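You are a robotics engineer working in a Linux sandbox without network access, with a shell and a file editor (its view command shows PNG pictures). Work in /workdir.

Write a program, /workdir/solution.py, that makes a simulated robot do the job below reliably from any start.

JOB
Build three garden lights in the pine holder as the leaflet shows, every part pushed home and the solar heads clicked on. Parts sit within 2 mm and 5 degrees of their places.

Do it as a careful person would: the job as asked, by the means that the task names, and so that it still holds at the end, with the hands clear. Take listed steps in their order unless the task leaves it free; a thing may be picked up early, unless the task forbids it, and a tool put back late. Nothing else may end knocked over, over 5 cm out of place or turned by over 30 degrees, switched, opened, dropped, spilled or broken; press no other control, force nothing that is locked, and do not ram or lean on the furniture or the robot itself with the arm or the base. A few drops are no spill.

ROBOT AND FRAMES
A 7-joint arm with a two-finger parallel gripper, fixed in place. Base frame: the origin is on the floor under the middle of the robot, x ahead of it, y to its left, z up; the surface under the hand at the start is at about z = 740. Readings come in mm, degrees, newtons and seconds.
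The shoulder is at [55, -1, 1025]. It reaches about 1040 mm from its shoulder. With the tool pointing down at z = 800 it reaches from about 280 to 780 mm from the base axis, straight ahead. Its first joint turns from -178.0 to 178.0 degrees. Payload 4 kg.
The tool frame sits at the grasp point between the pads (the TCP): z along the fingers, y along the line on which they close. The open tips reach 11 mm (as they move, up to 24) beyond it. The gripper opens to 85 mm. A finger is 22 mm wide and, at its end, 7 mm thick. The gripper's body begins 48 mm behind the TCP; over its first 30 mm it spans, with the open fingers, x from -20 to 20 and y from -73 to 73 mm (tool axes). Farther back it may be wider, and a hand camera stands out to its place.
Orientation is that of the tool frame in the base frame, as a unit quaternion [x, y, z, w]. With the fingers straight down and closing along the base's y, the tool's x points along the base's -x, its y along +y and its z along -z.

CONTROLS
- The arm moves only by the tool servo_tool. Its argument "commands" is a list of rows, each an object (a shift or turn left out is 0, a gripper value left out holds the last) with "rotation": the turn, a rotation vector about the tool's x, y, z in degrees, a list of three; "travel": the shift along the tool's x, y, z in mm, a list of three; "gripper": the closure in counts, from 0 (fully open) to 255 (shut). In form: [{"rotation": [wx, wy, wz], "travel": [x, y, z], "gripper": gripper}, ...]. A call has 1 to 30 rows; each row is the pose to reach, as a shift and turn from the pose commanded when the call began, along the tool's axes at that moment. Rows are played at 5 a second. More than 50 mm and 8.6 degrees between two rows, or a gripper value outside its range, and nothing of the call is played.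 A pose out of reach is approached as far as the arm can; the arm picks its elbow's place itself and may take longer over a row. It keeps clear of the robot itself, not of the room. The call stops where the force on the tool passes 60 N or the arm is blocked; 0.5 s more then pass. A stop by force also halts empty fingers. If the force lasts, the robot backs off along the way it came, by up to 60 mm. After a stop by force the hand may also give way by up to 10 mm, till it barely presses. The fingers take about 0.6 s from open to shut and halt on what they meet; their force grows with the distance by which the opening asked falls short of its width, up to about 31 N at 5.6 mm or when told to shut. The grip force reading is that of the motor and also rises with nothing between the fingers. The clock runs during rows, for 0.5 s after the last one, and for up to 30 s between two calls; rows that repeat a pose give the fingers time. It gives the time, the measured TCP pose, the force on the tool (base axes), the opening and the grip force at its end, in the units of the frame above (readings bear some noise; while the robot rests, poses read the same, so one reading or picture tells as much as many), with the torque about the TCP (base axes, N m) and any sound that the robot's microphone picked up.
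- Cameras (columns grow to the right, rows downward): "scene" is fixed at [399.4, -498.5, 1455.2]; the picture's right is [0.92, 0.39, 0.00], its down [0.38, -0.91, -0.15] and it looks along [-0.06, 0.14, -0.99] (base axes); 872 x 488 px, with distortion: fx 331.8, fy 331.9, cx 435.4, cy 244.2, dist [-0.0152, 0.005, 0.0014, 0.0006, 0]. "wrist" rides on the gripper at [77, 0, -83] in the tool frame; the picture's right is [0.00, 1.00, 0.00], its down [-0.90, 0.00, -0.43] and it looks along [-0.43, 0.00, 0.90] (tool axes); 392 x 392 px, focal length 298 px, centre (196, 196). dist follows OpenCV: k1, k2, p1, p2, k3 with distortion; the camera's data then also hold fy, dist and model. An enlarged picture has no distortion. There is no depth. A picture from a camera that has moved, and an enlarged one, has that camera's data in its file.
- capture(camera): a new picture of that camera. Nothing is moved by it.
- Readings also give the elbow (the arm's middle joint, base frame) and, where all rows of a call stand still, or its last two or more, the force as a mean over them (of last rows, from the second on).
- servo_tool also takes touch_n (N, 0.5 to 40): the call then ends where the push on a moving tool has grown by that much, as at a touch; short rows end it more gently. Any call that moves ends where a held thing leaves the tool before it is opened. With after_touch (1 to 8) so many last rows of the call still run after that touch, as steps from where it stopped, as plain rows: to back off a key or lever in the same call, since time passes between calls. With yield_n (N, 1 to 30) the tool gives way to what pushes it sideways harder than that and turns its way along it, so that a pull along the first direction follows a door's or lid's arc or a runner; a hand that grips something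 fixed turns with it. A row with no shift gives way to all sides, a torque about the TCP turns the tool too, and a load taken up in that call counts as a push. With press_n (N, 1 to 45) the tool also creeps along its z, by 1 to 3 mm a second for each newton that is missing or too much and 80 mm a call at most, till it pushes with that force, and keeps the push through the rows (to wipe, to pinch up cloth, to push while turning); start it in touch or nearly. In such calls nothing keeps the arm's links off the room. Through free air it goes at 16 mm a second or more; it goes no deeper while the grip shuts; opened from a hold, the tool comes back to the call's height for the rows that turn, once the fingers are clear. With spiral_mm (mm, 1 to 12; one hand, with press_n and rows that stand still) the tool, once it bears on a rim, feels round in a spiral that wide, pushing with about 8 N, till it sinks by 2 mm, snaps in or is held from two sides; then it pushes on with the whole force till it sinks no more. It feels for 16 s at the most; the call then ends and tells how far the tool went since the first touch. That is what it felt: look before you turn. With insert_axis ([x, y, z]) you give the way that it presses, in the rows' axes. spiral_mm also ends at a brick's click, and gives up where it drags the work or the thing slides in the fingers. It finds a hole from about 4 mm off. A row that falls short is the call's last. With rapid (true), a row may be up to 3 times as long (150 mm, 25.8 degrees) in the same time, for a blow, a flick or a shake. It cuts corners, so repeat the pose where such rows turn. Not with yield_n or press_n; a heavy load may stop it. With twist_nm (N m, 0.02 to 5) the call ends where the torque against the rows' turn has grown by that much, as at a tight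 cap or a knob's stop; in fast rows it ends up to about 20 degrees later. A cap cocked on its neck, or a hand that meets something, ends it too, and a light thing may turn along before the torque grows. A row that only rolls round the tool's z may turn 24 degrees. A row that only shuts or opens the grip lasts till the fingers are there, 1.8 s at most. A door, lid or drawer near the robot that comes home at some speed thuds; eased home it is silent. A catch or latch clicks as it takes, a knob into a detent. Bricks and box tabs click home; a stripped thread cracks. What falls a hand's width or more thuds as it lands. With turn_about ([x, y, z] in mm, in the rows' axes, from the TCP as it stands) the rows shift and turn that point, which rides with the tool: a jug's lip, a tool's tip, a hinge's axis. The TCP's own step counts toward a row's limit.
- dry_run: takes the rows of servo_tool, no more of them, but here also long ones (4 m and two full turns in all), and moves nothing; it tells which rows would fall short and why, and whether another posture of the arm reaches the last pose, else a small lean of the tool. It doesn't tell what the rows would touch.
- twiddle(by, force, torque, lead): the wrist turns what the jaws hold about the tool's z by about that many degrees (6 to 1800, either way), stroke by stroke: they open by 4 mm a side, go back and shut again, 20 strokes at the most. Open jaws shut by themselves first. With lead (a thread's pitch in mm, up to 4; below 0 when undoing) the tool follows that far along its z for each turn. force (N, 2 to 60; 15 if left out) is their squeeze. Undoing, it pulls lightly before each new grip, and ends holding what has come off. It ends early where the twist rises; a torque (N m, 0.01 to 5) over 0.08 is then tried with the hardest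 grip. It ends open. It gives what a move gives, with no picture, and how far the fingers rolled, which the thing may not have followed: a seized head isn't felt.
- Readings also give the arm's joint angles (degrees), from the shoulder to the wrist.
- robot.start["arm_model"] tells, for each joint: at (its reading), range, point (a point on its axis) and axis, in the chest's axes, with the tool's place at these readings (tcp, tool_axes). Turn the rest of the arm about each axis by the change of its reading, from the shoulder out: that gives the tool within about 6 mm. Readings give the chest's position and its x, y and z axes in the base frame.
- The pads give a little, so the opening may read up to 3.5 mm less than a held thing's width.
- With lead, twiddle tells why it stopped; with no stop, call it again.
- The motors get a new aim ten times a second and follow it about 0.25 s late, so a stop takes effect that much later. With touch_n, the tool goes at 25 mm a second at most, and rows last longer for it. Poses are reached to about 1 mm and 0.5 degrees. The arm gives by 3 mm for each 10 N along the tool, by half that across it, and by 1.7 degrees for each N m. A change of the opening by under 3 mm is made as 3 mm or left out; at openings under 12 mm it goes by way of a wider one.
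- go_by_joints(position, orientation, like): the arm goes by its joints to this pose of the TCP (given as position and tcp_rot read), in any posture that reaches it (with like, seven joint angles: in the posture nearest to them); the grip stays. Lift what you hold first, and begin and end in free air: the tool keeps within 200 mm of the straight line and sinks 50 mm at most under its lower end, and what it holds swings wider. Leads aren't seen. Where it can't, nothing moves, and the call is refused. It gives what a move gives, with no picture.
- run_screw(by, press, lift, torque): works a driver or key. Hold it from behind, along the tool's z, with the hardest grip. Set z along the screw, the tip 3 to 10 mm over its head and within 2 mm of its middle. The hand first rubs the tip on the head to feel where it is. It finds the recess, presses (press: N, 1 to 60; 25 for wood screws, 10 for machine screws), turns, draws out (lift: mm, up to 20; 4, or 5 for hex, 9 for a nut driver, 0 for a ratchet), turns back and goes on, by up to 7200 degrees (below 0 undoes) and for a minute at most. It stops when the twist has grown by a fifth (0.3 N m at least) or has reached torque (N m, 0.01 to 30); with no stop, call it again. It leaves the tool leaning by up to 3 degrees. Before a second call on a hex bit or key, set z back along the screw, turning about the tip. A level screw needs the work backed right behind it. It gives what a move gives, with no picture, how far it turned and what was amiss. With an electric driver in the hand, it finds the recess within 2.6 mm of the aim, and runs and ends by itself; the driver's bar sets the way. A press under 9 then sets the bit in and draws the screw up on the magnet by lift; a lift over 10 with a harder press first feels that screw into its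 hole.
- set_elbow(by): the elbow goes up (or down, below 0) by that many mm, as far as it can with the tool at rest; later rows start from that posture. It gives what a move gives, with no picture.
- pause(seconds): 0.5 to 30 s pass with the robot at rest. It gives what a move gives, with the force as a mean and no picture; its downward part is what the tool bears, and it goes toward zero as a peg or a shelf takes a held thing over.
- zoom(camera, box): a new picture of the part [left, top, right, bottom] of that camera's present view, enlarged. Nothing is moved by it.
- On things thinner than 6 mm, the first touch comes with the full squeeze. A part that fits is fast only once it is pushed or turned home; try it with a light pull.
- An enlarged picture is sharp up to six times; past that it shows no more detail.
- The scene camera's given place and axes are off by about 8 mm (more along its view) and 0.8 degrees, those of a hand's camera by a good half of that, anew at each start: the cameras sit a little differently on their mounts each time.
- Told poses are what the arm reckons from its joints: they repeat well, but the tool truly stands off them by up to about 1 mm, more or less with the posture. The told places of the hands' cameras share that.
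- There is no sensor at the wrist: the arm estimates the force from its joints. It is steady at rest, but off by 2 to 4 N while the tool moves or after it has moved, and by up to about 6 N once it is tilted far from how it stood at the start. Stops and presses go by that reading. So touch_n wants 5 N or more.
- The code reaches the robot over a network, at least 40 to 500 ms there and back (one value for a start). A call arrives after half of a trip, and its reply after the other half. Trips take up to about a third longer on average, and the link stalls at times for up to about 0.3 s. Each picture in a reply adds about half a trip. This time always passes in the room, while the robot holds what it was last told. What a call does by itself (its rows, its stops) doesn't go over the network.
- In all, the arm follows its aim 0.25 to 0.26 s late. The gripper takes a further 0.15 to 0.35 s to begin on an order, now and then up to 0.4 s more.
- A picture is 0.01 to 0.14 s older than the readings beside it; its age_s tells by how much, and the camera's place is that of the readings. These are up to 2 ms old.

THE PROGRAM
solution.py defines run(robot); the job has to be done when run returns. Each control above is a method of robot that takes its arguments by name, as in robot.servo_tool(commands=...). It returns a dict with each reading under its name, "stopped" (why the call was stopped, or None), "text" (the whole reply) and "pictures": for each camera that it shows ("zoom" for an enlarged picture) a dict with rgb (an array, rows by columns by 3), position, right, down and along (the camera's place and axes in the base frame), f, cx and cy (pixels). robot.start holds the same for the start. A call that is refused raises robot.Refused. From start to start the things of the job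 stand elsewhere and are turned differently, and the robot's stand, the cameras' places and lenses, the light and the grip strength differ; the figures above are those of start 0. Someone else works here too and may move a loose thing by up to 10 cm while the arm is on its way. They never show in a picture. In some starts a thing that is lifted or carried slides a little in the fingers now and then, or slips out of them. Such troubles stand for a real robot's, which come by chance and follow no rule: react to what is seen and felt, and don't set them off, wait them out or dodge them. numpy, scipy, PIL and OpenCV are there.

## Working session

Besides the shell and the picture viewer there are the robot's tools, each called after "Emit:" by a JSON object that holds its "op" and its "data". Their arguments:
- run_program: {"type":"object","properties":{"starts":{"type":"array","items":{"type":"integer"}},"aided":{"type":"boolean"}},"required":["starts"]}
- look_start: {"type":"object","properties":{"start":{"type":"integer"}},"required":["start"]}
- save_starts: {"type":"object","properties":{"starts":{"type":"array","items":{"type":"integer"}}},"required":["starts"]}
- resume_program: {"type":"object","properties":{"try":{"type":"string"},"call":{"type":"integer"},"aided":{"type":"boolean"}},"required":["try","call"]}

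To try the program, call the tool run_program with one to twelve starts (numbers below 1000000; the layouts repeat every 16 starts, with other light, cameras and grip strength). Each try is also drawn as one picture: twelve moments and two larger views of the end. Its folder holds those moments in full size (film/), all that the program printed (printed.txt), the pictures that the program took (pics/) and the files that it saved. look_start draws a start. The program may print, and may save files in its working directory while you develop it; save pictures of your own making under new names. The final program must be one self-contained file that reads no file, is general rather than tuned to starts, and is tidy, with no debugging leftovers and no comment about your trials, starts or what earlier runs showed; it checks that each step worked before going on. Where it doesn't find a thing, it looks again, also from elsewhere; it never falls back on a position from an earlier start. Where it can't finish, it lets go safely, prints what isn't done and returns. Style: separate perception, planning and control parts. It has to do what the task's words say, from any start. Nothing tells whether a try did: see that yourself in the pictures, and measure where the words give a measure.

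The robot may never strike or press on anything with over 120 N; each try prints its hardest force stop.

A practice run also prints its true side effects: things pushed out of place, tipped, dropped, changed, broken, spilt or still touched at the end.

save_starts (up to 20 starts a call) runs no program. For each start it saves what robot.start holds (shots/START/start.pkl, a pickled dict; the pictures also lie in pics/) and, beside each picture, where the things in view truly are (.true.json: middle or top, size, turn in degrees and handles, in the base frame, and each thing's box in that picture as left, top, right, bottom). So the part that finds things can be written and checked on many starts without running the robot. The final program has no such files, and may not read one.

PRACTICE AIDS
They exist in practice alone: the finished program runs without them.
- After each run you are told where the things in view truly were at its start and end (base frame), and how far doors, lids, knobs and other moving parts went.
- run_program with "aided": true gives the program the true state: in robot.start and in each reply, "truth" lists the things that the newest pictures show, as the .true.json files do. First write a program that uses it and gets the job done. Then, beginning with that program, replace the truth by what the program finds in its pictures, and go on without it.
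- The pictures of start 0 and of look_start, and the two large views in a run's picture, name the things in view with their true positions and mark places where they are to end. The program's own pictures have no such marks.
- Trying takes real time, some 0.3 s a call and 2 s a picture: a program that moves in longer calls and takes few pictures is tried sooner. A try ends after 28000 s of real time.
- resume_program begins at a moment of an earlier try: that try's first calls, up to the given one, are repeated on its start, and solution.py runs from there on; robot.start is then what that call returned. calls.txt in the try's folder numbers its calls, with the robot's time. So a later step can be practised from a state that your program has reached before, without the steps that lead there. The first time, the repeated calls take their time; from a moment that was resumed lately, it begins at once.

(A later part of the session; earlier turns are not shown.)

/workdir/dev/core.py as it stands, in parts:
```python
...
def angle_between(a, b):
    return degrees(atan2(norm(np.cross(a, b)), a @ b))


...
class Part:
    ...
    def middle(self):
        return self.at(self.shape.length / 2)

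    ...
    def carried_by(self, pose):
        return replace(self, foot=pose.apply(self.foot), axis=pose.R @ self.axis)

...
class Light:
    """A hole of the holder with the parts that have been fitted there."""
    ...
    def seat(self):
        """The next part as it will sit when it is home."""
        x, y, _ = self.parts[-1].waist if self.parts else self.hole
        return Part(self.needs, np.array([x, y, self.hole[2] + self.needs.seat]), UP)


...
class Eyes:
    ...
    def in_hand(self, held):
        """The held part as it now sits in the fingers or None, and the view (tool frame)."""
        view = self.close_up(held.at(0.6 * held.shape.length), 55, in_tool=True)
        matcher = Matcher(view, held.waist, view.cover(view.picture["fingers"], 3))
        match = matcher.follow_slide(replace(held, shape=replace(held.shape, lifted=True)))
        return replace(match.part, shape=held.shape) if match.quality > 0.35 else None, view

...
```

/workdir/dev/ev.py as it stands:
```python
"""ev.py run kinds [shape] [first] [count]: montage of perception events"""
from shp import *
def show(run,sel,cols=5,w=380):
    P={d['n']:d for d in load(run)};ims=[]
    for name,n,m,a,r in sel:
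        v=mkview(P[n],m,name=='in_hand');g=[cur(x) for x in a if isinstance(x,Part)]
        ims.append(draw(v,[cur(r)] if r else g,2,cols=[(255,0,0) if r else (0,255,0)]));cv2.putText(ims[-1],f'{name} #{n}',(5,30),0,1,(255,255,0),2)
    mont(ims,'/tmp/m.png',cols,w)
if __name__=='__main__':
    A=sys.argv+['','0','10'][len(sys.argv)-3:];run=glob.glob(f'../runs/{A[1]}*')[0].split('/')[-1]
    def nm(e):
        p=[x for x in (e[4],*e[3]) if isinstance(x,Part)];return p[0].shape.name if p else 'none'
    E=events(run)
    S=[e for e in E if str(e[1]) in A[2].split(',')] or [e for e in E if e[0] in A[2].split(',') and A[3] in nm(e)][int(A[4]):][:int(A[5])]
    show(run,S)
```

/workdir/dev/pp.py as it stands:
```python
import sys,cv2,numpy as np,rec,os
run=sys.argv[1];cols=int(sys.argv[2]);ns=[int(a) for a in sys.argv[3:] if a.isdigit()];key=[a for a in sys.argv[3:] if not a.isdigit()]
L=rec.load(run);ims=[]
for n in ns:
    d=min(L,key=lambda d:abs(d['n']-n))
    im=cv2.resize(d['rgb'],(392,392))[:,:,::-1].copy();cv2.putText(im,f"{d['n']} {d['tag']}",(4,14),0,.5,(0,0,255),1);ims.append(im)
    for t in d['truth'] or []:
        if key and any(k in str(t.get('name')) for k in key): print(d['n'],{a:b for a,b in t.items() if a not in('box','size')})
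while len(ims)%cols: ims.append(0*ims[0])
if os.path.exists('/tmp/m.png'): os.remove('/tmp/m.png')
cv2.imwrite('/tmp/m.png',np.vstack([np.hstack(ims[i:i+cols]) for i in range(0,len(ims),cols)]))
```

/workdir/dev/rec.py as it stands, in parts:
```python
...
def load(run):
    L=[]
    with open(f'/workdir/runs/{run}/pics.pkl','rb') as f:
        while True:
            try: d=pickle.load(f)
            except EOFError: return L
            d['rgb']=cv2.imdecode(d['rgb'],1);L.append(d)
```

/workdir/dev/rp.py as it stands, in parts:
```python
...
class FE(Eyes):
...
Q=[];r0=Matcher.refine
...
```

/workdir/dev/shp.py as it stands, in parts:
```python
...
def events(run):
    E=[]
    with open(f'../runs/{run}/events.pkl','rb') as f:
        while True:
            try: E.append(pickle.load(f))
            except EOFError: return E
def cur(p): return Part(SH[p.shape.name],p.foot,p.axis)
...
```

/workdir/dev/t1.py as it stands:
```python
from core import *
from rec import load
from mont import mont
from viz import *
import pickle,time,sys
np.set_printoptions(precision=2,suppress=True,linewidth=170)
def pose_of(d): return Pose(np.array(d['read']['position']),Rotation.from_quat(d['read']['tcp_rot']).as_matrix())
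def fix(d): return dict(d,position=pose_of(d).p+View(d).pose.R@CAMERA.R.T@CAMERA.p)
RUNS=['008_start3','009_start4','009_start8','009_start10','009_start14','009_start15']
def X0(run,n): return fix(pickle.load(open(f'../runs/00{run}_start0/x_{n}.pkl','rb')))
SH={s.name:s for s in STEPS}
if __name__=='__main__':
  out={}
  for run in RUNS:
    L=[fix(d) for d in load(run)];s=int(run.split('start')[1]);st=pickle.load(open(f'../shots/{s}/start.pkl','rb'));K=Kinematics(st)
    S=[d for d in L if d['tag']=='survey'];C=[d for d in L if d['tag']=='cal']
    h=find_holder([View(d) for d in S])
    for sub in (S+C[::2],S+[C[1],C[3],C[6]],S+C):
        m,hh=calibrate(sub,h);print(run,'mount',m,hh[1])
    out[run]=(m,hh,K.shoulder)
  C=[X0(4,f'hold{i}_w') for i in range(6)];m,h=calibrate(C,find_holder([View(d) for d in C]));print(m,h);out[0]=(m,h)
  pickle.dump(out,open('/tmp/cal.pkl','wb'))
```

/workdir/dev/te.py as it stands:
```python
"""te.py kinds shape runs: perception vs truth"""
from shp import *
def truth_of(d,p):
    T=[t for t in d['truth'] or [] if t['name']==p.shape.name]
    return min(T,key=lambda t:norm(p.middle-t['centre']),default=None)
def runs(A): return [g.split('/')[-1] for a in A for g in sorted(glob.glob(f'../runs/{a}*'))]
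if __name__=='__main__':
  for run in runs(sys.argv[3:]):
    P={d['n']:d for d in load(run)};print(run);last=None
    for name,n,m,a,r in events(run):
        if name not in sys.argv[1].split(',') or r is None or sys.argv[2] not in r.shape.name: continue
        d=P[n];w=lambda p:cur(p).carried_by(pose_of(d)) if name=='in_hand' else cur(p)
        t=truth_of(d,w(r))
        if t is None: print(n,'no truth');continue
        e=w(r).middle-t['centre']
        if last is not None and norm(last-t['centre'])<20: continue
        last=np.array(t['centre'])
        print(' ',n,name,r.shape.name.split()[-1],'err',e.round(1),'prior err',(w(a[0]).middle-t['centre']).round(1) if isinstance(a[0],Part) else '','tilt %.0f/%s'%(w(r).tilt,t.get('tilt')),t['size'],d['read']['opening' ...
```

```bash
cd /workdir/dev; python3 ev.py 034_start131 164,172,182,190,198,205,215; python3 - <<'E'
from te import *
run='034_start131'
P={d['n']:d for d in load(run)}
for name,n,m,a,r in events(run):
    if 160<n<216:
        d=P[n]
        w=None if r is None else cur(r).carried_by(pose_of(d)) if name=='in_hand' else cur(r)
        T=[(t['centre'],t.get('tilt'),t['yaw']) for t in d['truth'] if t['name']=='ground spike' and norm(np.array(t['centre'][:2])-[506,-350])<160 and t['centre'][2]!=794]
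        print(n,name,None if w is None else (w.middle.round(1),round(w.tilt,1)),T)
E
cat shp.py
```

```text
164 in_hand (array([666.3, -53.9, 853.6]), 90.9) []
172 in_hand (array([ 509. , -354.4,  886.4]), 14.3) [([506.0, -350.0, 881.0], 1, 21.0)]
182 in_hand (array([ 508.8, -352.9,  868.4]), 3.7) [([502.0, -343.0, 868.0], 15, 21.0)]
190 in_hand (array([ 506. , -349.7,  868.4]), 2.1) [([499.0, -339.0, 872.0], 21, 22.0)]
198 in_hand (array([ 509.2, -354.3,  871.1]), 0.3) [([502.0, -343.0, 874.0], 21, 22.0)]
205 on_light None [([383.0, -308.0, 750.0], 84, -134.0)]
215 on_light (array([ 511.3, -354.5,  792.8]), 0.0) [([383.0, -308.0, 750.0], 84, -134.0)]
"""edge residuals by edge class"""
from t1 import *
import collections,glob
def events(run):
    E=[]
    with open(f'../runs/{run}/events.pkl','rb') as f:
        while True:
            try: E.append(pickle.load(f))
            except EOFError: return E
def cur(p): return Part(SH[p.shape.name],p.foot,p.axis)
def mkview(d,m,tool=False):
    T=ORIGIN if tool else Pose(pose_of(d).p,View(d).pose.R@CAMERA.R.T)
    return View(dict(d,position=T.apply(CAMERA.p),fingers=finger_lumps(T,d['read']['opening']),**dict(zip(CAMERA_AXES,(T.R@CAMERA.R).T))),m)
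def collect(runs,kinds):
    D=collections.defaultdict(list)
    for run in runs:
        P={d['n']:d for d in load(run)}
        for name,n,m,a,r in events(run):
            if name not in kinds or r is None: continue
            p=cur(r);v=mkview(P[n],m)
            if p.shape is not SPIKE and name!='on_light':
                if p.tilt>3: continue
                z=752 if p.shape is STEM else 740
                top=v.on_level(v.project(p.top),z+p.shape.length);p=Part(p.shape,np.r_[top[:2],z],UP)
            M=Matcher(v,p.middle,v.cover(v.picture['fingers'],3));p=M.fit([p],(2,2,0),(5,5,.02,.02,.02,3)).part
            e,_=M.visible(p);o,s=M.offsets(e,1.0);h=(e.points-p.foot)@p.axis;rad=e.points-p.foot-np.outer(h,p.axis);rr=norm(rad,axis=1)
            px,ac=e.in_picture(v);sl=v.lookup(M.slopes[M.FINE],px);u,w=ac.T[...,None]
            sq=edge_strength(sl[:,0]*u+sl[:,1]*w,e.contrast);sk=np.abs(sl[:,1]*u-sl[:,0]*w).mean(-1);vote=np.maximum(sq-1.5*sk,0)/(abs(sq)+.06)
            pts=[q[:2] for q in p.shape.profile+p.shape.rims];hs=[q[1] for q in p.shape.profile]
            for i in range(len(h)):
                k=[q for q in pts if abs(q[0]-rr[i])+abs(q[1]-h[i])<.01]
                key=('c',round(k[0][1],1),round(k[0][0],1)) if k else ('s',round(hs[np.searchsorted(hs,h[i])-1],1),0)
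                D[(p.shape.name,)+key].append((o[i],s[i],e.normals[i]@rad[i]/rr[i],e.normals[i]@p.axis,vote[i],sq[i]))
    for k in sorted(D):
        A=np.array(D[k]);w=A[:,1].copy()
        if len(A)<12: continue
        for _ in range(5):
            J=A[:,2:4];x=np.linalg.solve((J.T*w)@J+np.diag([.01,.3 if k[1]=='c' else 1e3]),(J.T*w)@A[:,0]);r=A[:,0]-J@x;w=A[:,1]/(1+(r/.2)**2)
        print(k[0].split()[-1],*k[1:],'n',len(A),'dr,dh',x,'mad %.2f vote %.2f slope %.2f'%(np.median(abs(r)),A[:,4].mean(),np.median(A[:,5])))
if __name__=='__main__': collect([g.split('/')[-1] for a in sys.argv[2:] for g in glob.glob(f'../runs/{a}*')],sys.argv[1].split(','))
```

View /tmp/m.png

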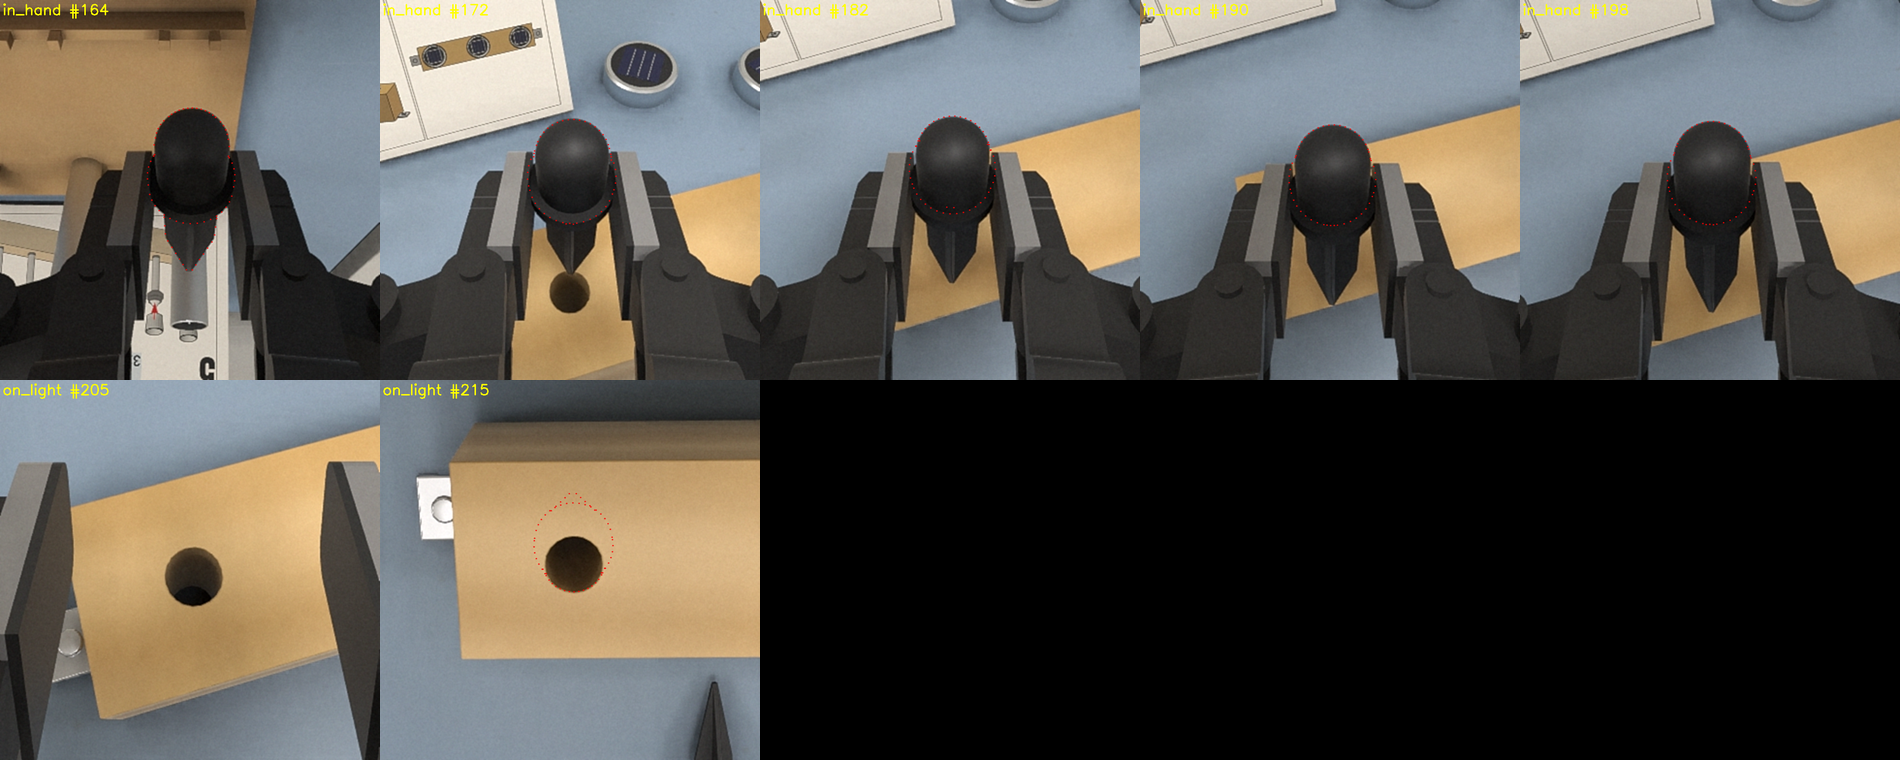

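```bash
cd /workdir/dev
cat > q1.py <<'E'
"""collect all in_hand / on_light / locate events with truth into one file"""
from rp import *
out=[]
for run in runs(['01[3789]','02','03']):
    try: P={d['n']:d for d in load(run)};E=events(run)
    except Exception as e: print(run,e);continue
    for name,n,m,a,r in E:
        if name in('in_hand','on_light','locate') and n in P and P[n]['truth']:
            d=dict(P[n]);d['rgb']=cv2.imencode('.png',d['rgb'])[1]
            def raw(x):
                if isinstance(x,Part): return ('P',x.shape.name,x.foot,x.axis,getattr(x,'grip',0))
                if isinstance(x,Light): return ('L',x.hole,[raw(p) for p in x.parts])
            out.append((run,name,n,m,raw(a[0]),raw(r),d))
for k in('in_hand','on_light','locate'):
    o=[x for x in out if x[1]==k];print(k,len(o));pickle.dump(o,open(f'/tmp/{k}.pkl','wb'))
E
time python3 q1.py | tail -30; ls -la /tmp/*.pkl; free -g
```

```text
020_start66 [Errno 2] No such file or directory: '/workdir/runs/020_start66/pics.pkl'
032_start106 [Errno 2] No such file or directory: '/workdir/runs/032_start106/pics.pkl'
032_start107 [Errno 2] No such file or directory: '/workdir/runs/032_start107/pics.pkl'
032_start108 [Errno 2] No such file or directory: '/workdir/runs/032_start108/pics.pkl'
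032_start109 [Errno 2] No such file or directory: '/workdir/runs/032_start109/pics.pkl'
032_start110 [Errno 2] No such file or directory: '/workdir/runs/032_start110/pics.pkl'
032_start111 [Errno 2] No such file or directory: '/workdir/runs/032_start111/pics.pkl'
032_start112 [Errno 2] No such file or directory: '/workdir/runs/032_start112/pics.pkl'
032_start114 [Errno 2] No such file or directory: '/workdir/runs/032_start114/pics.pkl'
032_start115 [Errno 2] No such file or directory: '/workdir/runs/032_start115/pics.pkl'
032_start117 [Errno 2] No such file or directory: '/workdir/runs/032_start117/pics.pkl'
032_start119 [Errno 2] No such file or directory: '/workdir/runs/032_start119/pics.pkl'
032_start120 [Errno 2] No such file or directory: '/workdir/runs/032_start120/pics.pkl'
033_start117 [Errno 2] No such file or directory: '/workdir/runs/033_start117/pics.pkl'
in_hand 2888
on_light 1270
locate 2983
-rw-r--r-- 1 agent agent      1817 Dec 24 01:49 /tmp/cal.pkl
-rw-r--r-- 1 agent agent 273014365 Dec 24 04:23 /tmp/ih.pkl
-rw-r--r-- 1 agent agent 594343027 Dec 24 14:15 /tmp/in_hand.pkl
-rw-r--r-- 1 agent agent     29798 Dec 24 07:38 /tmp/ir0.pkl
-rw-r--r-- 1 agent agent     28412 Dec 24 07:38 /tmp/ir1.pkl
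-rw-r--r-- 1 agent agent     19915 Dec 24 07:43 /tmp/is0.pkl
-rw-r--r-- 1 agent agent     19976 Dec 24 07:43 /tmp/is1.pkl
-rw-r--r-- 1 agent agent 558090641 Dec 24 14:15 /tmp/locate.pkl
-rw-r--r-- 1 agent agent 251265026 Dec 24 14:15 /tmp/on_light.pkl
               total        used        free      shared  buff/cache   available
Mem:               3           0           2           0           1           3
Swap:              0           0           0
real	1m53.679s
user	1m47.907s
sys	0m5.475s
```

```bash
cd /workdir/dev; rm /tmp/ih.pkl; cat > q2.py <<'E'
"""q2.py kind [shape]: replay stored events (q1.py) against truth"""
from rp import *
def unraw(x):
    if x is None: return None
    if x[0]=='P': return Part(SH[x[1]],x[2],x[3],x[4])
    return Light(x[1],[unraw(p) for p in x[2]])
def cases(kind,shape=''):
    for run,name,n,m,a,r,d in pickle.load(open(f'/tmp/{kind}.pkl','rb')):
        a=unraw(a);sh=a.shape if isinstance(a,Part) else a.needs
        if shape not in sh.name: continue
        yield run,n,m,a,sh,unraw(r),dict(d,rgb=cv2.imdecode(d['rgb'],1))
if __name__=='__main__':
    kind=sys.argv[1];rows=[]
    for run,n,m,a,sh,r0_,d in cases(kind,''.join(sys.argv[2:])):
        Q.clear();r=getattr(FE(d,m),kind)(a);r=r[0] if isinstance(r,tuple) else r
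        b=max(Q,key=lambda q:q.quality) if r is None else [x for x in Q if x.part.foot is r.foot][0]
        w=b.part.carried_by(pose_of(d)) if kind=='in_hand' else b.part;t=truth_of(d,w)
        e=np.full(3,99.) if t is None else w.middle-t['centre']
        pr=a.seat() if kind=='on_light' else a
        rows.append((run,n,sh.name,r is not None,b.quality,b.points,e,b.part.waist-pr.waist,angle_between(b.part.axis,pr.axis),w.tilt,t and t.get('tilt'),d['read']['opening']))
    pickle.dump(rows,open(f'/tmp/r_{kind}.pkl','wb'))
E
export OMP_NUM_THREADS=1 OPENBLAS_NUM_THREADS=1; (time python3 q2.py on_light) 2>&1 | tail -4 & (time python3 q2.py locate) 2>&1 | tail -4; wait
cat > q3.py <<'E'
import pickle,sys,numpy as np
np.set_printoptions(precision=2,suppress=True,linewidth=200)
R=pickle.load(open(f'/tmp/r_{sys.argv[1]}.pkl','rb'));lim=float(sys.argv[2])
for s in sorted({r[2] for r in R}):
    G=[r for r in R if r[2]==s and abs(r[6]).max()<lim];B=[r for r in R if r[2]==s and abs(r[6]).max()>=lim]
    print(s,len(G),'q',np.percentile([r[4] for r in G],[0,1,5,50]),'xy',np.percentile([np.hypot(*r[7][:2]) for r in G],[50,99,100]),'z',np.percentile([r[7][2] for r in G],[0,1,50,99,100]),'rej',sum(not r[3] for r in G))
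    for r in B: print('   ',r[0],r[1],r[3],'q%.2f n%d'%r[4:6],'e',r[6].round(1),'d',r[7].round(1),'a%.0f t%.0f/%s o%s'%r[8:])
E
python3 q3.py on_light 3; python3 q3.py locate 3
```

```text
real	2m49.862s
user	2m30.424s
sys	0m17.798s

real	3m18.600s
user	3m9.200s
sys	0m7.613s
ground spike 249 q [0.54 0.61 0.73 0.89] xy [1.22 3.07 3.48] z [-0.46 -0.18  1.15  2.29  2.42] rej 0
    013_start0 84 True q0.86 n76 e [-3.5 -1.6  1.8] d [-2.9 -1.8  1.3] a0 t0/0 o39.3
    017_start45 132 True q0.75 n76 e [4.6 2.  1.9] d [4.4 2.  1.2] a0 t0/0 o40.2
    019_start62 101 True q0.89 n56 e [-0.4 -0.1  3. ] d [-0.6 -0.   2.4] a0 t0/0 o40.3
    019_start62 275 True q0.89 n52 e [-1.8  0.2  4.1] d [-1.6  0.8  3.4] a0 t0/0 o39.1
    019_start67 133 True q0.89 n52 e [0.2 0.9 3.2] d [-0.5  1.7  2.4] a0 t0/0 o39.9
    019_start70 138 True q0.87 n66 e [-0.8  1.3  3. ] d [-0.4  1.2  1.7] a0 t0/0 o39.3
    021_start70 208 True q0.79 n68 e [ 1.5 -0.6  3. ] d [ 1.6 -0.6  1.7] a0 t0/0 o40.5
    022_start70 150 True q0.87 n68 e [-1.6  1.5  3.2] d [-1.2  2.5  1.6] a0 t0/0 o39.3
    022_start75 111 True q0.89 n50 e [-1.6 -0.3  3. ] d [-0.9 -0.6  2.5] a0 t0/0 o40.5
    022_start76 144 True q0.89 n52 e [-0.2 -0.   3. ] d [-1.   0.2  2.2] a0 t0/0 o40.4
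    023_start80 451 True q0.87 n72 e [-3.2 -1.8  1.9] d [-3.2 -1.8  1.3] a0 t0/0 o39.3
    023_start80 540 True q0.60 n76 e [3.3 2.5 2. ] d [2.8 2.7 1.4] a0 t0/0 o39.3
    025_start88 253 True q0.88 n52 e [0.1 1.  3. ] d [-0.6  1.1  1.9] a0 t0/0 o39.1
    026_start85 342 True q0.89 n52 e [-1.3  0.5  3.2] d [-1.1  0.3  2.5] a0 t0/0 o40.3
    027_start91 186 True q0.90 n57 e [-1.   0.4  3.5] d [-0.9 -0.1  3. ] a0 t0/0 o40.6
    028_start98 143 True q0.74 n76 e [3.3 0.8 1.4] d [3.4 0.7 1. ] a0 t0/0 o39.2
    031_start100 185 True q0.89 n52 e [-1.9 -0.7  3.2] d [-1.  -1.2  2.4] a0 t0/0 o39.2
    031_start132 104 True q0.90 n68 e [ 2.1 -0.6  3.4] d [ 1.9 -2.   1.7] a0 t0/0 o40.3
    031_start148 104 True q0.65 n68 e [-1.5  4.   4. ] d [-1.3  3.3  3.2] a0 t0/0 o39.0
    031_start148 183 True q0.89 n52 e [-1.4 -0.5  3.2] d [-0.9 -1.   2.4] a0 t0/0 o39.0
    034_start123 149 True q0.72 n76 e [ 1.4 -3.2  2.6] d [ 1.2 -2.1  2.1] a0 t0/0 o39.6
    034_start128 104 True q0.87 n72 e [-3.  -1.4  1.9] d [-2.5 -0.1  1.3] a0 t0/0 o39.2
    034_start131 205 False q0.39 n55 e [76.1 81.3  1.3] d [-2.3  4.   0.6] a0 t0/0 o40.3
    034_start131 215 True q0.47 n35 e [83.3 72.5 -1.2] d [ 4.9 -4.8 -2. ] a0 t0/0 o85.1
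reflector base 250 q [0.37 0.67 0.77 0.84] xy [0.47 1.38 2.21] z [-2.37 -0.83  0.13  0.96  5.88] rej 1
    019_start69 293 False q0.12 n109 e [-61.9  68.8 178.6] d [-3.  -1.  20.5] a0 t0/0 o85.3
    019_start69 305 False q0.14 n109 e [-64.1  70.3 174.9] d [-5.2  0.5 16.8] a0 t0/0 o85.3
    019_start69 317 False q0.12 n109 e [-61.9  69.3 180. ] d [-3.  -0.5 21.9] a0 t0/0 o85.3
    019_start69 329 False q0.13 n109 e [-60.6  69.9 181.7] d [-1.7  0.1 23.5] a0 t0/0 o85.3
    019_start69 342 False q0.13 n107 e [-62.3  68.8 176.1] d [-3.4 -1.  18. ] a0 t0/0 o85.3
    019_start69 354 False q0.11 n107 e [-64.   67.9 173.8] d [-5.1 -2.  15.6] a0 t0/0 o85.3
    019_start69 366 False q0.11 n107 e [-63.7  68.8 173.3] d [-4.8 -1.  15.2] a0 t0/0 o85.3
    034_start121 461 False q0.24 n109 e [-3.1  2.5 -7.5] d [-2.4  5.   0.8] a0 t0/132 o85.3
ribbed lens 239 q [0.54 0.61 0.66 0.7 ] xy [0.37 1.44 1.97] z [-4.62 -2.08  0.05  0.8   1.07] rej 0
    019_start64 412 False q0.24 n198 e [ 82.2 -21.2 213. ] d [ 3.1 -4.4 10.7] a0 t0/0 o85.2
    019_start64 420 False q0.24 n200 e [ 82.6 -21.6 214.7] d [ 3.4 -4.8 12.3] a0 t0/0 o85.2
    019_start64 428 False q0.24 n198 e [ 81.8 -20.8 209. ] d [ 2.7 -4.   6.6] a0 t0/0 o85.2
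    019_start64 436 False q0.23 n198 e [ 82.3 -21.8 215.4] d [ 3.2 -5.  13.1] a0 t0/0 o85.2
    019_start64 444 False q0.24 n198 e [ 81.9 -21.1 212. ] d [ 2.8 -4.3  9.7] a0 t0/0 o85.2
    019_start64 452 False q0.24 n198 e [ 82.  -20.9 210.9] d [ 2.9 -4.1  8.6] a0 t0/0 o85.2
    019_start64 460 False q0.25 n198 e [ 82.2 -21.5 214.1] d [ 3.1 -4.7 11.8] a0 t0/0 o85.2
    026_start87 673 False q0.22 n198 e [169.2 -37.5 202.3] d [2.6 1.5 1.6] a0 t0/180 o84.8
    034_start121 579 False q0.22 n198 e [ 37.7 159.3 203.2] d [ 2.8 -2.8  2. ] a0 t0/0 o85.3
solar head 235 q [0.79 0.81 0.85 0.88] xy [0.51 1.45 3.46] z [-4.67 -1.79 -0.63  0.27  0.59] rej 0
    025_start86 817 False q0.24 n142 e [114.6  96.2 244.6] d [-2.3 -5.4  4. ] a0 t0/0 o85.3
steel stem 252 q [0.77 0.81 0.83 0.86] xy [0.85 1.52 1.73] z [-5.67 -2.59 -1.46 -0.09  0.44] rej 0
    017_start34 222 True q0.88 n85 e [ 0.5  0.5 -3.4] d [-0.2  1.1 -2. ] a0 t0/0 o38.4
    034_start121 316 True q0.85 n79 e [-1.   0.1 -3.1] d [-0.8  0.6 -2.8] a0 t0/0 o38.5
    034_start123 328 True q0.82 n73 e [-0.7 -0.3 -3.2] d [-0.8 -0.2 -3.1] a0 t0/0 o38.0
ground spike 581 q [0.47 0.53 0.56 0.71] xy [0.43 1.65 2.33] z [-0.33 -0.16  0.11  0.3   0.41] rej 0
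    017_start45 137 False q0.38 n100 e [  0.6  -0.7 -11.5] d [ 2.1 -3.7 -0.1] a7 t84/90 o40.2
    017_start45 140 True q0.44 n102 e [  2.1  -3.2 -11.1] d [-0.5  0.3  0.1] a0 t85/90 o40.2
    017_start45 149 True q0.48 n74 e [  8.2  -3.5 -10.9] d [ 4.1 -2.3  0.2] a7 t85/90 o40.2
    019_start62 194 False q0.39 n92 e [10.3 -5.6 -0.5] d [-3.5 -1.7  0. ] a2 t85/84 o40.3
    024_start85 394 True q0.64 n134 e [-1.7 -0.3 -4.1] d [-1.5  3.4  0.5] a3 t101/90 o40.0
    027_start90 336 False q0.17 n90 e [ 8.  10.   0.4] d [-1.6 -3.7 -0. ] a5 t84/84 o40.2
reflector base 544 q [0.24 0.47 0.54 0.82] xy [0.37 1.87 4.22] z [-0.98 -0.52 -0.05  0.41  0.55] rej 2
    017_start34 312 False q0.10 n108 e [ 61.  -45.1  12.9] d [ 2.7  4.5 -0.1] a0 t0/90 o65.3
    019_start64 350 False q0.06 n102 e [-65.5 -34.8  13. ] d [-4.2 -3.   0. ] a0 t0/114 o65.2
    019_start65 363 False q0.06 n118 e [-84.4 -20.5  14. ] d [-3.9  2.1  0. ] a0 t0/59 o64.8
    019_start65 422 False q0.29 n143 e [-5.3 -2.6  0.8] d [-4.6 -1.2 -0.1] a3 t90/59 o64.8
    022_start75 324 False q0.11 n115 e [-41.7  75.5  12. ] d [-4.3 -1.3 -0. ] a0 t0/131 o64.9
    025_start87 649 False q0.10 n109 e [  1.9   0.9 -37.8] d [-2.1 -3.2 -0. ] a6 t60/76 o65.2
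    025_start87 743 False q0.17 n135 e [ -3.   -2.3 -37. ] d [ 2.8 -0.1 -0. ] a2 t90/76 o64.8
    025_start87 836 False q0.16 n135 e [  4.7   1.9 -37.4] d [-4.4  3.9 -0.1] a0 t90/76 o65.2
    025_start87 931 False q0.20 n135 e [ -3.   -2.5 -37. ] d [ 2.6 -0.3 -0. ] a1 t90/76 o65.2
    025_start87 1023 False q0.19 n135 e [ -3.9  -2.6 -37.1] d [ 1.7 -0.3 -0.1] a1 t90/76 o65.2
    025_start87 1116 False q0.20 n135 e [ -2.7  -2.3 -37. ] d [2.7 0.1 0.1] a1 t90/76 o65.2
    025_start87 1208 False q0.17 n135 e [ -3.8  -2.8 -37.1] d [ 1.8 -0.6 -0.1] a2 t90/76 o65.2
    025_start88 467 False q0.05 n107 e [-79.1  28.4  12. ] d [-0.3  1.6 -0. ] a0 t0/103 o65.3
    025_start88 481 True q0.47 n126 e [ 4.3 -0.5 -1.4] d [ 4.2 -1.5 -0.2] a2 t90/103 o65.3
    026_start87 548 False q0.23 n130 e [  0.8  -9.4 -12.5] d [1.7 2.3 0.1] a5 t114/0 o65.2
    026_start89 645 False q0.07 n145 e [-67.6 -18.1   0.9] d [ 4.5 -2.1  0. ] a6 t90/59 o65.1
    027_start90 602 False q0.25 n106 e [-2.1 -4.6  0.3] d [1.9 3.4 0. ] a4 t59/59 o65.1
    027_start92 520 False q0.29 n145 e [-3.8  5.3  0.4] d [ 1.2 -3.7  0.2] a0 t60/59 o65.2
    028_start104 370 False q0.07 n102 e [-14.1  67.8  14.1] d [3.7 0.2 0. ] a0 t0/59 o65.1
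    034_start121 352 False q0.05 n111 e [  8.4 -61.1  12. ] d [0.7 4.3 0. ] a0 t0/131 o65.3
ribbed lens 562 q [0.36 0.59 0.66 0.8 ] xy [0.31 2.59 5.47] z [-0.68 -0.47  0.17  0.63  0.73] rej 1
    018_start54 551 False q0.10 n182 e [51.7  6.5  0.5] d [-4.3  2.3  0. ] a0 t0/0 o68.9
    019_start71 595 False q0.10 n180 e [-65.6 -60.3   1. ] d [-4.  -4.1  0.1] a0 t0/0 o69.2
    022_start64 490 False q0.13 n140 e [ 62.9 -25.6   1.2] d [0.5 4.  0. ] a0 t0/0 o69.1
    022_start74 526 False q0.10 n182 e [91.3 -6.6  0.8] d [-0.9 -4.3  0.1] a0 t0/0 o68.8
    023_start77 172 True q0.48 n84 e [3.8 2.9 0.9] d [-3.2 -2.1 -0. ] a0 t85/86 o68.9
    023_start78 934 False q0.09 n180 e [65.2 66.7  0.8] d [4.1 3.3 0.1] a0 t0/0 o68.8
    024_start78 703 False q0.07 n184 e [42.2 89.4  0.7] d [2.3 4.2 0. ] a0 t0/0 o69.2
    024_start85 800 False q0.18 n160 e [192.1  17.3  22.8] d [ 2.1  3.9 -0. ] a1 t84/86 o68.8
    024_start85 813 False q0.23 n119 e [187.6  12.5  25.6] d [ 0.7  3.4 -0. ] a3 t93/86 o69.1
    024_start85 817 False q0.15 n159 e [192.2 -22.5  22.6] d [ 2.4  0.  -0. ] a3 t84/86 o69.1
    024_start85 821 True q0.53 n75 e [195.    3.5   6.3] d [-0.   2.2 -0.2] a4 t114/86 o69.1
    024_start85 832 False q0.32 n63 e [200.    2.3   8.6] d [ 3.3 -1.2  1.1] a1 t109/86 o69.1
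    024_start85 846 False q0.23 n113 e [190.4  11.4  25.1] d [4.2 3.4 0. ] a1 t91/86 o69.1
    024_start85 850 False q0.18 n161 e [191.4 -25.1  22.7] d [ 1.1 -0.2 -0. ] a6 t84/86 o69.1
    024_start85 890 False q0.17 n159 e [192.   13.7  22.9] d [ 2.2  0.7 -0. ] a3 t84/86 o69.1
    024_start85 928 False q0.17 n160 e [192.2  16.3  22.8] d [ 2.   3.4 -0. ] a2 t84/86 o69.1
    024_start85 941 False q0.24 n118 e [190.6  11.7  25.6] d [4.  2.7 0. ] a3 t93/86 o69.1
    024_start85 945 False q0.18 n161 e [192.  -25.9  22.9] d [-0.5 -0.8 -0. ] a7 t85/86 o69.1
    024_start85 986 False q0.18 n160 e [192.   16.3  22.9] d [ 2.1  2.8 -0. ] a0 t84/86 o69.1
    024_start86 825 False q0.19 n159 e [-185.9 -150.    21.8] d [ 2.2 -1.8 -0.1] a3 t85/85 o68.9
    025_start85 742 False q0.19 n165 e [186.6 122.9  23.9] d [ 3.7 -3.3 -0. ] a7 t85/180 o68.8
    025_start85 756 False q0.20 n165 e [186.3 121.8  23.9] d [ 3.4 -4.1  0. ] a6 t85/180 o69.1
    025_start85 770 False q0.20 n166 e [188.2 122.3  23.9] d [ 3.5 -3.7 -0. ] a0 t85/180 o69.1
    025_start85 785 False q0.19 n165 e [186.2 129.7  28.7] d [ 3.   2.5 -0. ] a3 t89/180 o69.1
    025_start85 799 False q0.19 n165 e [185.8 121.7  23.9] d [ 2.1 -4.4 -0. ] a3 t85/180 o69.1
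    025_start85 814 False q0.21 n169 e [187.9 125.8  23.9] d [ 3.3 -0.5 -0. ] a1 t85/180 o69.1
    025_start85 829 False q0.20 n169 e [186.8 125.6  23.9] d [ 2.3 -0.6  0. ] a1 t85/180 o69.1
    025_start86 170 True q0.45 n84 e [ 1.7 -3.4  0.8] d [-1.2  4.   0. ] a2 t85/86 o68.9
    026_start85 719 False q0.14 n171 e [93.2 29.6  0.8] d [2.2 0.9 0. ] a0 t0/0 o69.1
    026_start85 779 False q0.20 n166 e [186.9 123.9  23.9] d [ 1.7 -4.2 -0. ] a2 t85/180 o68.8
    026_start85 783 True q0.50 n68 e [190.2 118.3   7.8] d [ 0.1  4.6 -2.8] a1 t125/180 o68.8
    026_start86 810 False q0.27 n180 e [ 0.2  3.8 -0.3] d [ 2.6 -4.4 -0.1] a6 t84/85 o69.1
    026_start89 723 False q0.11 n178 e [-84.4  49.1   0.6] d [ 3.   4.  -0.2] a0 t0/0 o69.3
    026_start89 889 False q0.12 n178 e [-35.2  -1.8  -0.1] d [3.6 0.3 0. ] a6 t85/85 o68.9
solar head 684 q [0.41 0.65 0.71 0.83] xy [0.36 4.59 6.59] z [-0.85 -0.46  0.05  0.65  0.9 ] rej 0
    018_start48 623 False q0.16 n140 e [ 64.2 -13.4  -0.6] d [ 2.9  2.  -0. ] a0 t0/0 o74.8
    019_start72 710 False q0.12 n142 e [-28.7  82.5  -0.5] d [-2.4  1.   0. ] a0 t0/0 o75.1
    023_start77 97 False q0.34 n116 e [ 5.5 -1.7  0.1] d [-4.5  1.3 -0. ] a3 t90/91 o74.9
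    023_start78 1130 False q0.19 n141 e [11.3 12.1  0.1] d [-3.3 -0.1 -0. ] a3 t90/91 o75.2
    023_start78 1211 True q0.40 n140 e [ 3.2 -1.1  0.2] d [-4.9 -2.1  0.1] a5 t90/91 o74.8
    023_start83 98 False q0.27 n127 e [-6.7 -0.5  0.2] d [ 4.3 -0.5  0. ] a1 t90/91 o74.7
    024_start86 1053 False q0.30 n123 e [-1.3 -5.6  0.1] d [-1.3  4.3 -0.1] a4 t90/91 o75.6
    025_start88 975 False q0.38 n146 e [-3.3  0.9  0.3] d [ 4.6 -0.1  0.1] a9 t90/90 o75.1
    026_start89 1068 False q0.35 n144 e [-0.4  3.8  0.1] d [-1.4 -4.1 -0. ] a6 t90/90 o75.2
    028_start101 628 False q0.08 n137 e [-54.  -17.5  -0.1] d [ 4.7  3.6 -0. ] a0 t0/0 o74.7
    031_start113 605 False q0.12 n134 e [ 2.3 76.5 -0.3] d [ 1.4  3.2 -0.1] a0 t0/0 o75.6
    031_start129 772 False q0.04 n144 e [12.5 21.7 18.5] d [ 3.7  3.8 -0. ] a2 t93/180 o75.3
    034_start123 705 False q0.10 n142 e [ 53.8 -49.2  -0.4] d [ 1.5  2.4 -0. ] a0 t0/0 o74.9
steel stem 526 q [0.64 0.65 0.67 0.72] xy [0.41 1.99 2.44] z [-0.42 -0.2  -0.08  0.15  0.22] rej 0
    019_start66 268 False q0.10 n106 e [81.2  2.5 -0. ] d [-3.6  4.3  0. ] a0 t0/23 o40.4
    019_start66 378 True q0.56 n106 e [ -5.1   2.5 -11.9] d [-3.8  2.   0.1] a0 t1/0 o37.6
    019_start66 742 False q0.34 n104 e [-12.  -11.2   0. ] d [4.5 0.5 0. ] a0 t0/22 o38.0
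    019_start66 835 False q0.34 n104 e [-12.1 -11.5   0. ] d [4.3 0.6 0. ] a0 t0/22 o38.0
    019_start66 927 True q0.45 n107 e [-13.6 -15.3 -39.5] d [0.9 1.2 0. ] a0 t90/22 o37.6
    019_start66 936 False q0.29 n92 e [-11.6 -16.3 -39.4] d [ 2.9 -2.1  0.1] a2 t90/22 o37.6
    019_start66 1026 True q0.43 n109 e [-16.  -12.3 -39.5] d [-0.3  0.4  0.1] a6 t90/22 o38.0
    019_start66 1037 False q0.33 n92 e [-12.3 -13.5 -39.2] d [2.6 0.2 0.1] a3 t90/22 o38.0
    019_start66 1100 False q0.19 n107 e [-11.5 -13.6 -39.6] d [2.6 2.4 0. ] a0 t90/22 o38.0
    019_start66 1143 True q0.45 n106 e [-13.6 -15.4 -39.6] d [-0.5  0.4  0. ] a1 t90/22 o37.6
    019_start66 1154 False q0.39 n98 e [-11.9 -15.1 -39.8] d [ 2.6 -1.  -0. ] a0 t90/22 o37.6
    019_start66 1197 True q0.43 n105 e [-12.7 -15.8 -39.5] d [1.1 1.4 0. ] a1 t90/22 o37.6
    019_start66 1206 False q0.39 n98 e [-16.5  -9.2 -39.5] d [0.2 0.9 0. ] a4 t90/22 o37.2
```

```bash
cd /workdir/dev
export OMP_NUM_THREADS=1 OPENBLAS_NUM_THREADS=1; ls -la /tmp/*.pkl | cut -c24-; cat ih2.py | head -40
cat > q4.py <<'E'
from q2 import *
import pickle
by=collections.defaultdict(list)
for x in pickle.load(open('/tmp/in_hand.pkl','rb')): by[x[4][1].split()[-1]].append(x)
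for k,v in by.items(): pickle.dump(v,open(f'/tmp/in_hand_{k}.pkl','wb'));print(k,len(v))
E
python3 q4.py
```

```text
t      1817 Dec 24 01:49 /tmp/cal.pkl
t 594343027 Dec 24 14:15 /tmp/in_hand.pkl
t     29798 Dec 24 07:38 /tmp/ir0.pkl
t     28412 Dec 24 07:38 /tmp/ir1.pkl
t     19915 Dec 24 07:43 /tmp/is0.pkl
t     19976 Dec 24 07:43 /tmp/is1.pkl
t 558090641 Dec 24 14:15 /tmp/locate.pkl
t 251265026 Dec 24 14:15 /tmp/on_light.pkl
t    646582 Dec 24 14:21 /tmp/r_locate.pkl
t    228089 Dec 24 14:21 /tmp/r_on_light.pkl
"""in_hand with perturbed priors: ih2.py shape count [seed]"""
import time
from rp import *
C=pickle.load(open('/tmp/ih.pkl','rb'));g=np.random.default_rng(int((sys.argv+['0'])[3]))
HARD=[('018_start59',86),('018_start59',548),('018_start57',502),('018_start57',457),('018_start54',723),('014_start3',220),('017_start37',186),('018_start58',521)]
for c in C:
    if (c['run'],c['n']) in HARD and sys.argv[1] in c['name']:
        h=Part(SH[c['name']],c['foot'],c['axis']);t=time.process_time();r,v=FE(c['d'],c['m']).in_hand(h)
        print(c['run'],c['n'],c['name'],(r.middle-c['centre']).round(1),'tilt %.1f/%s'%(r.carried_by(pose_of(c['d'])).tilt,c['tilt']),'%.1fs'%(time.process_time()-t))
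for name in SH:
    if sys.argv[1] not in name: continue
    G=[c for c in C if c['name']==name and norm(c['centre']-Part(SH[name],c['foot'],c['axis']).middle)<1.3 and abs(Part(SH[name],c['foot'],c['axis']).carried_by(pose_of(c['d'])).tilt-c['tilt'])<1.2 and not c['run'].startswith('014')]
    if not G: continue
    for mode in (0,1):
        E=[]
        for i in g.integers(0,len(G),int(sys.argv[2])//(3-2*mode)):
            c=G[i];h=Part(SH[name],c['foot'],c['axis']);a=g.uniform(0,2*np.pi);s=g.uniform(2,7)*mode;tu=g.uniform(-8,8)*mode
            p=h.turned(tu*Y).moved(s*np.array([cos(a),0,sin(a)]));r,v=FE(c['d'],c['m']).in_hand(p)
            if r is None: E.append((9,9,9));print('  none',c['run'],c['n']);continue
            e=r.foot-h.foot;ax=e@h.axis;E.append((norm(e-ax*h.axis),abs(ax),angle_between(r.axis,h.axis)))
            if E[-1][0]>(3 if 'spike' in name else 1.8): print('  ',c['run'],c['n'],'lean %.0f'%(180-h.tilt),'pert',(p.waist-h.waist).round(1),'%.0f'%tu,'err',np.round(E[-1],1))
        E=np.array(E);print(name,'perturbed' if mode else 'plain',len(E),'foot side',np.percentile(E[:,0],[50,90,100]),'along',np.percentile(E[:,1],[50,90,100]),'ang',np.percentile(E[:,2],[50,90,100]))
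spike 628
stem 526
base 531
lens 555
head 648
```

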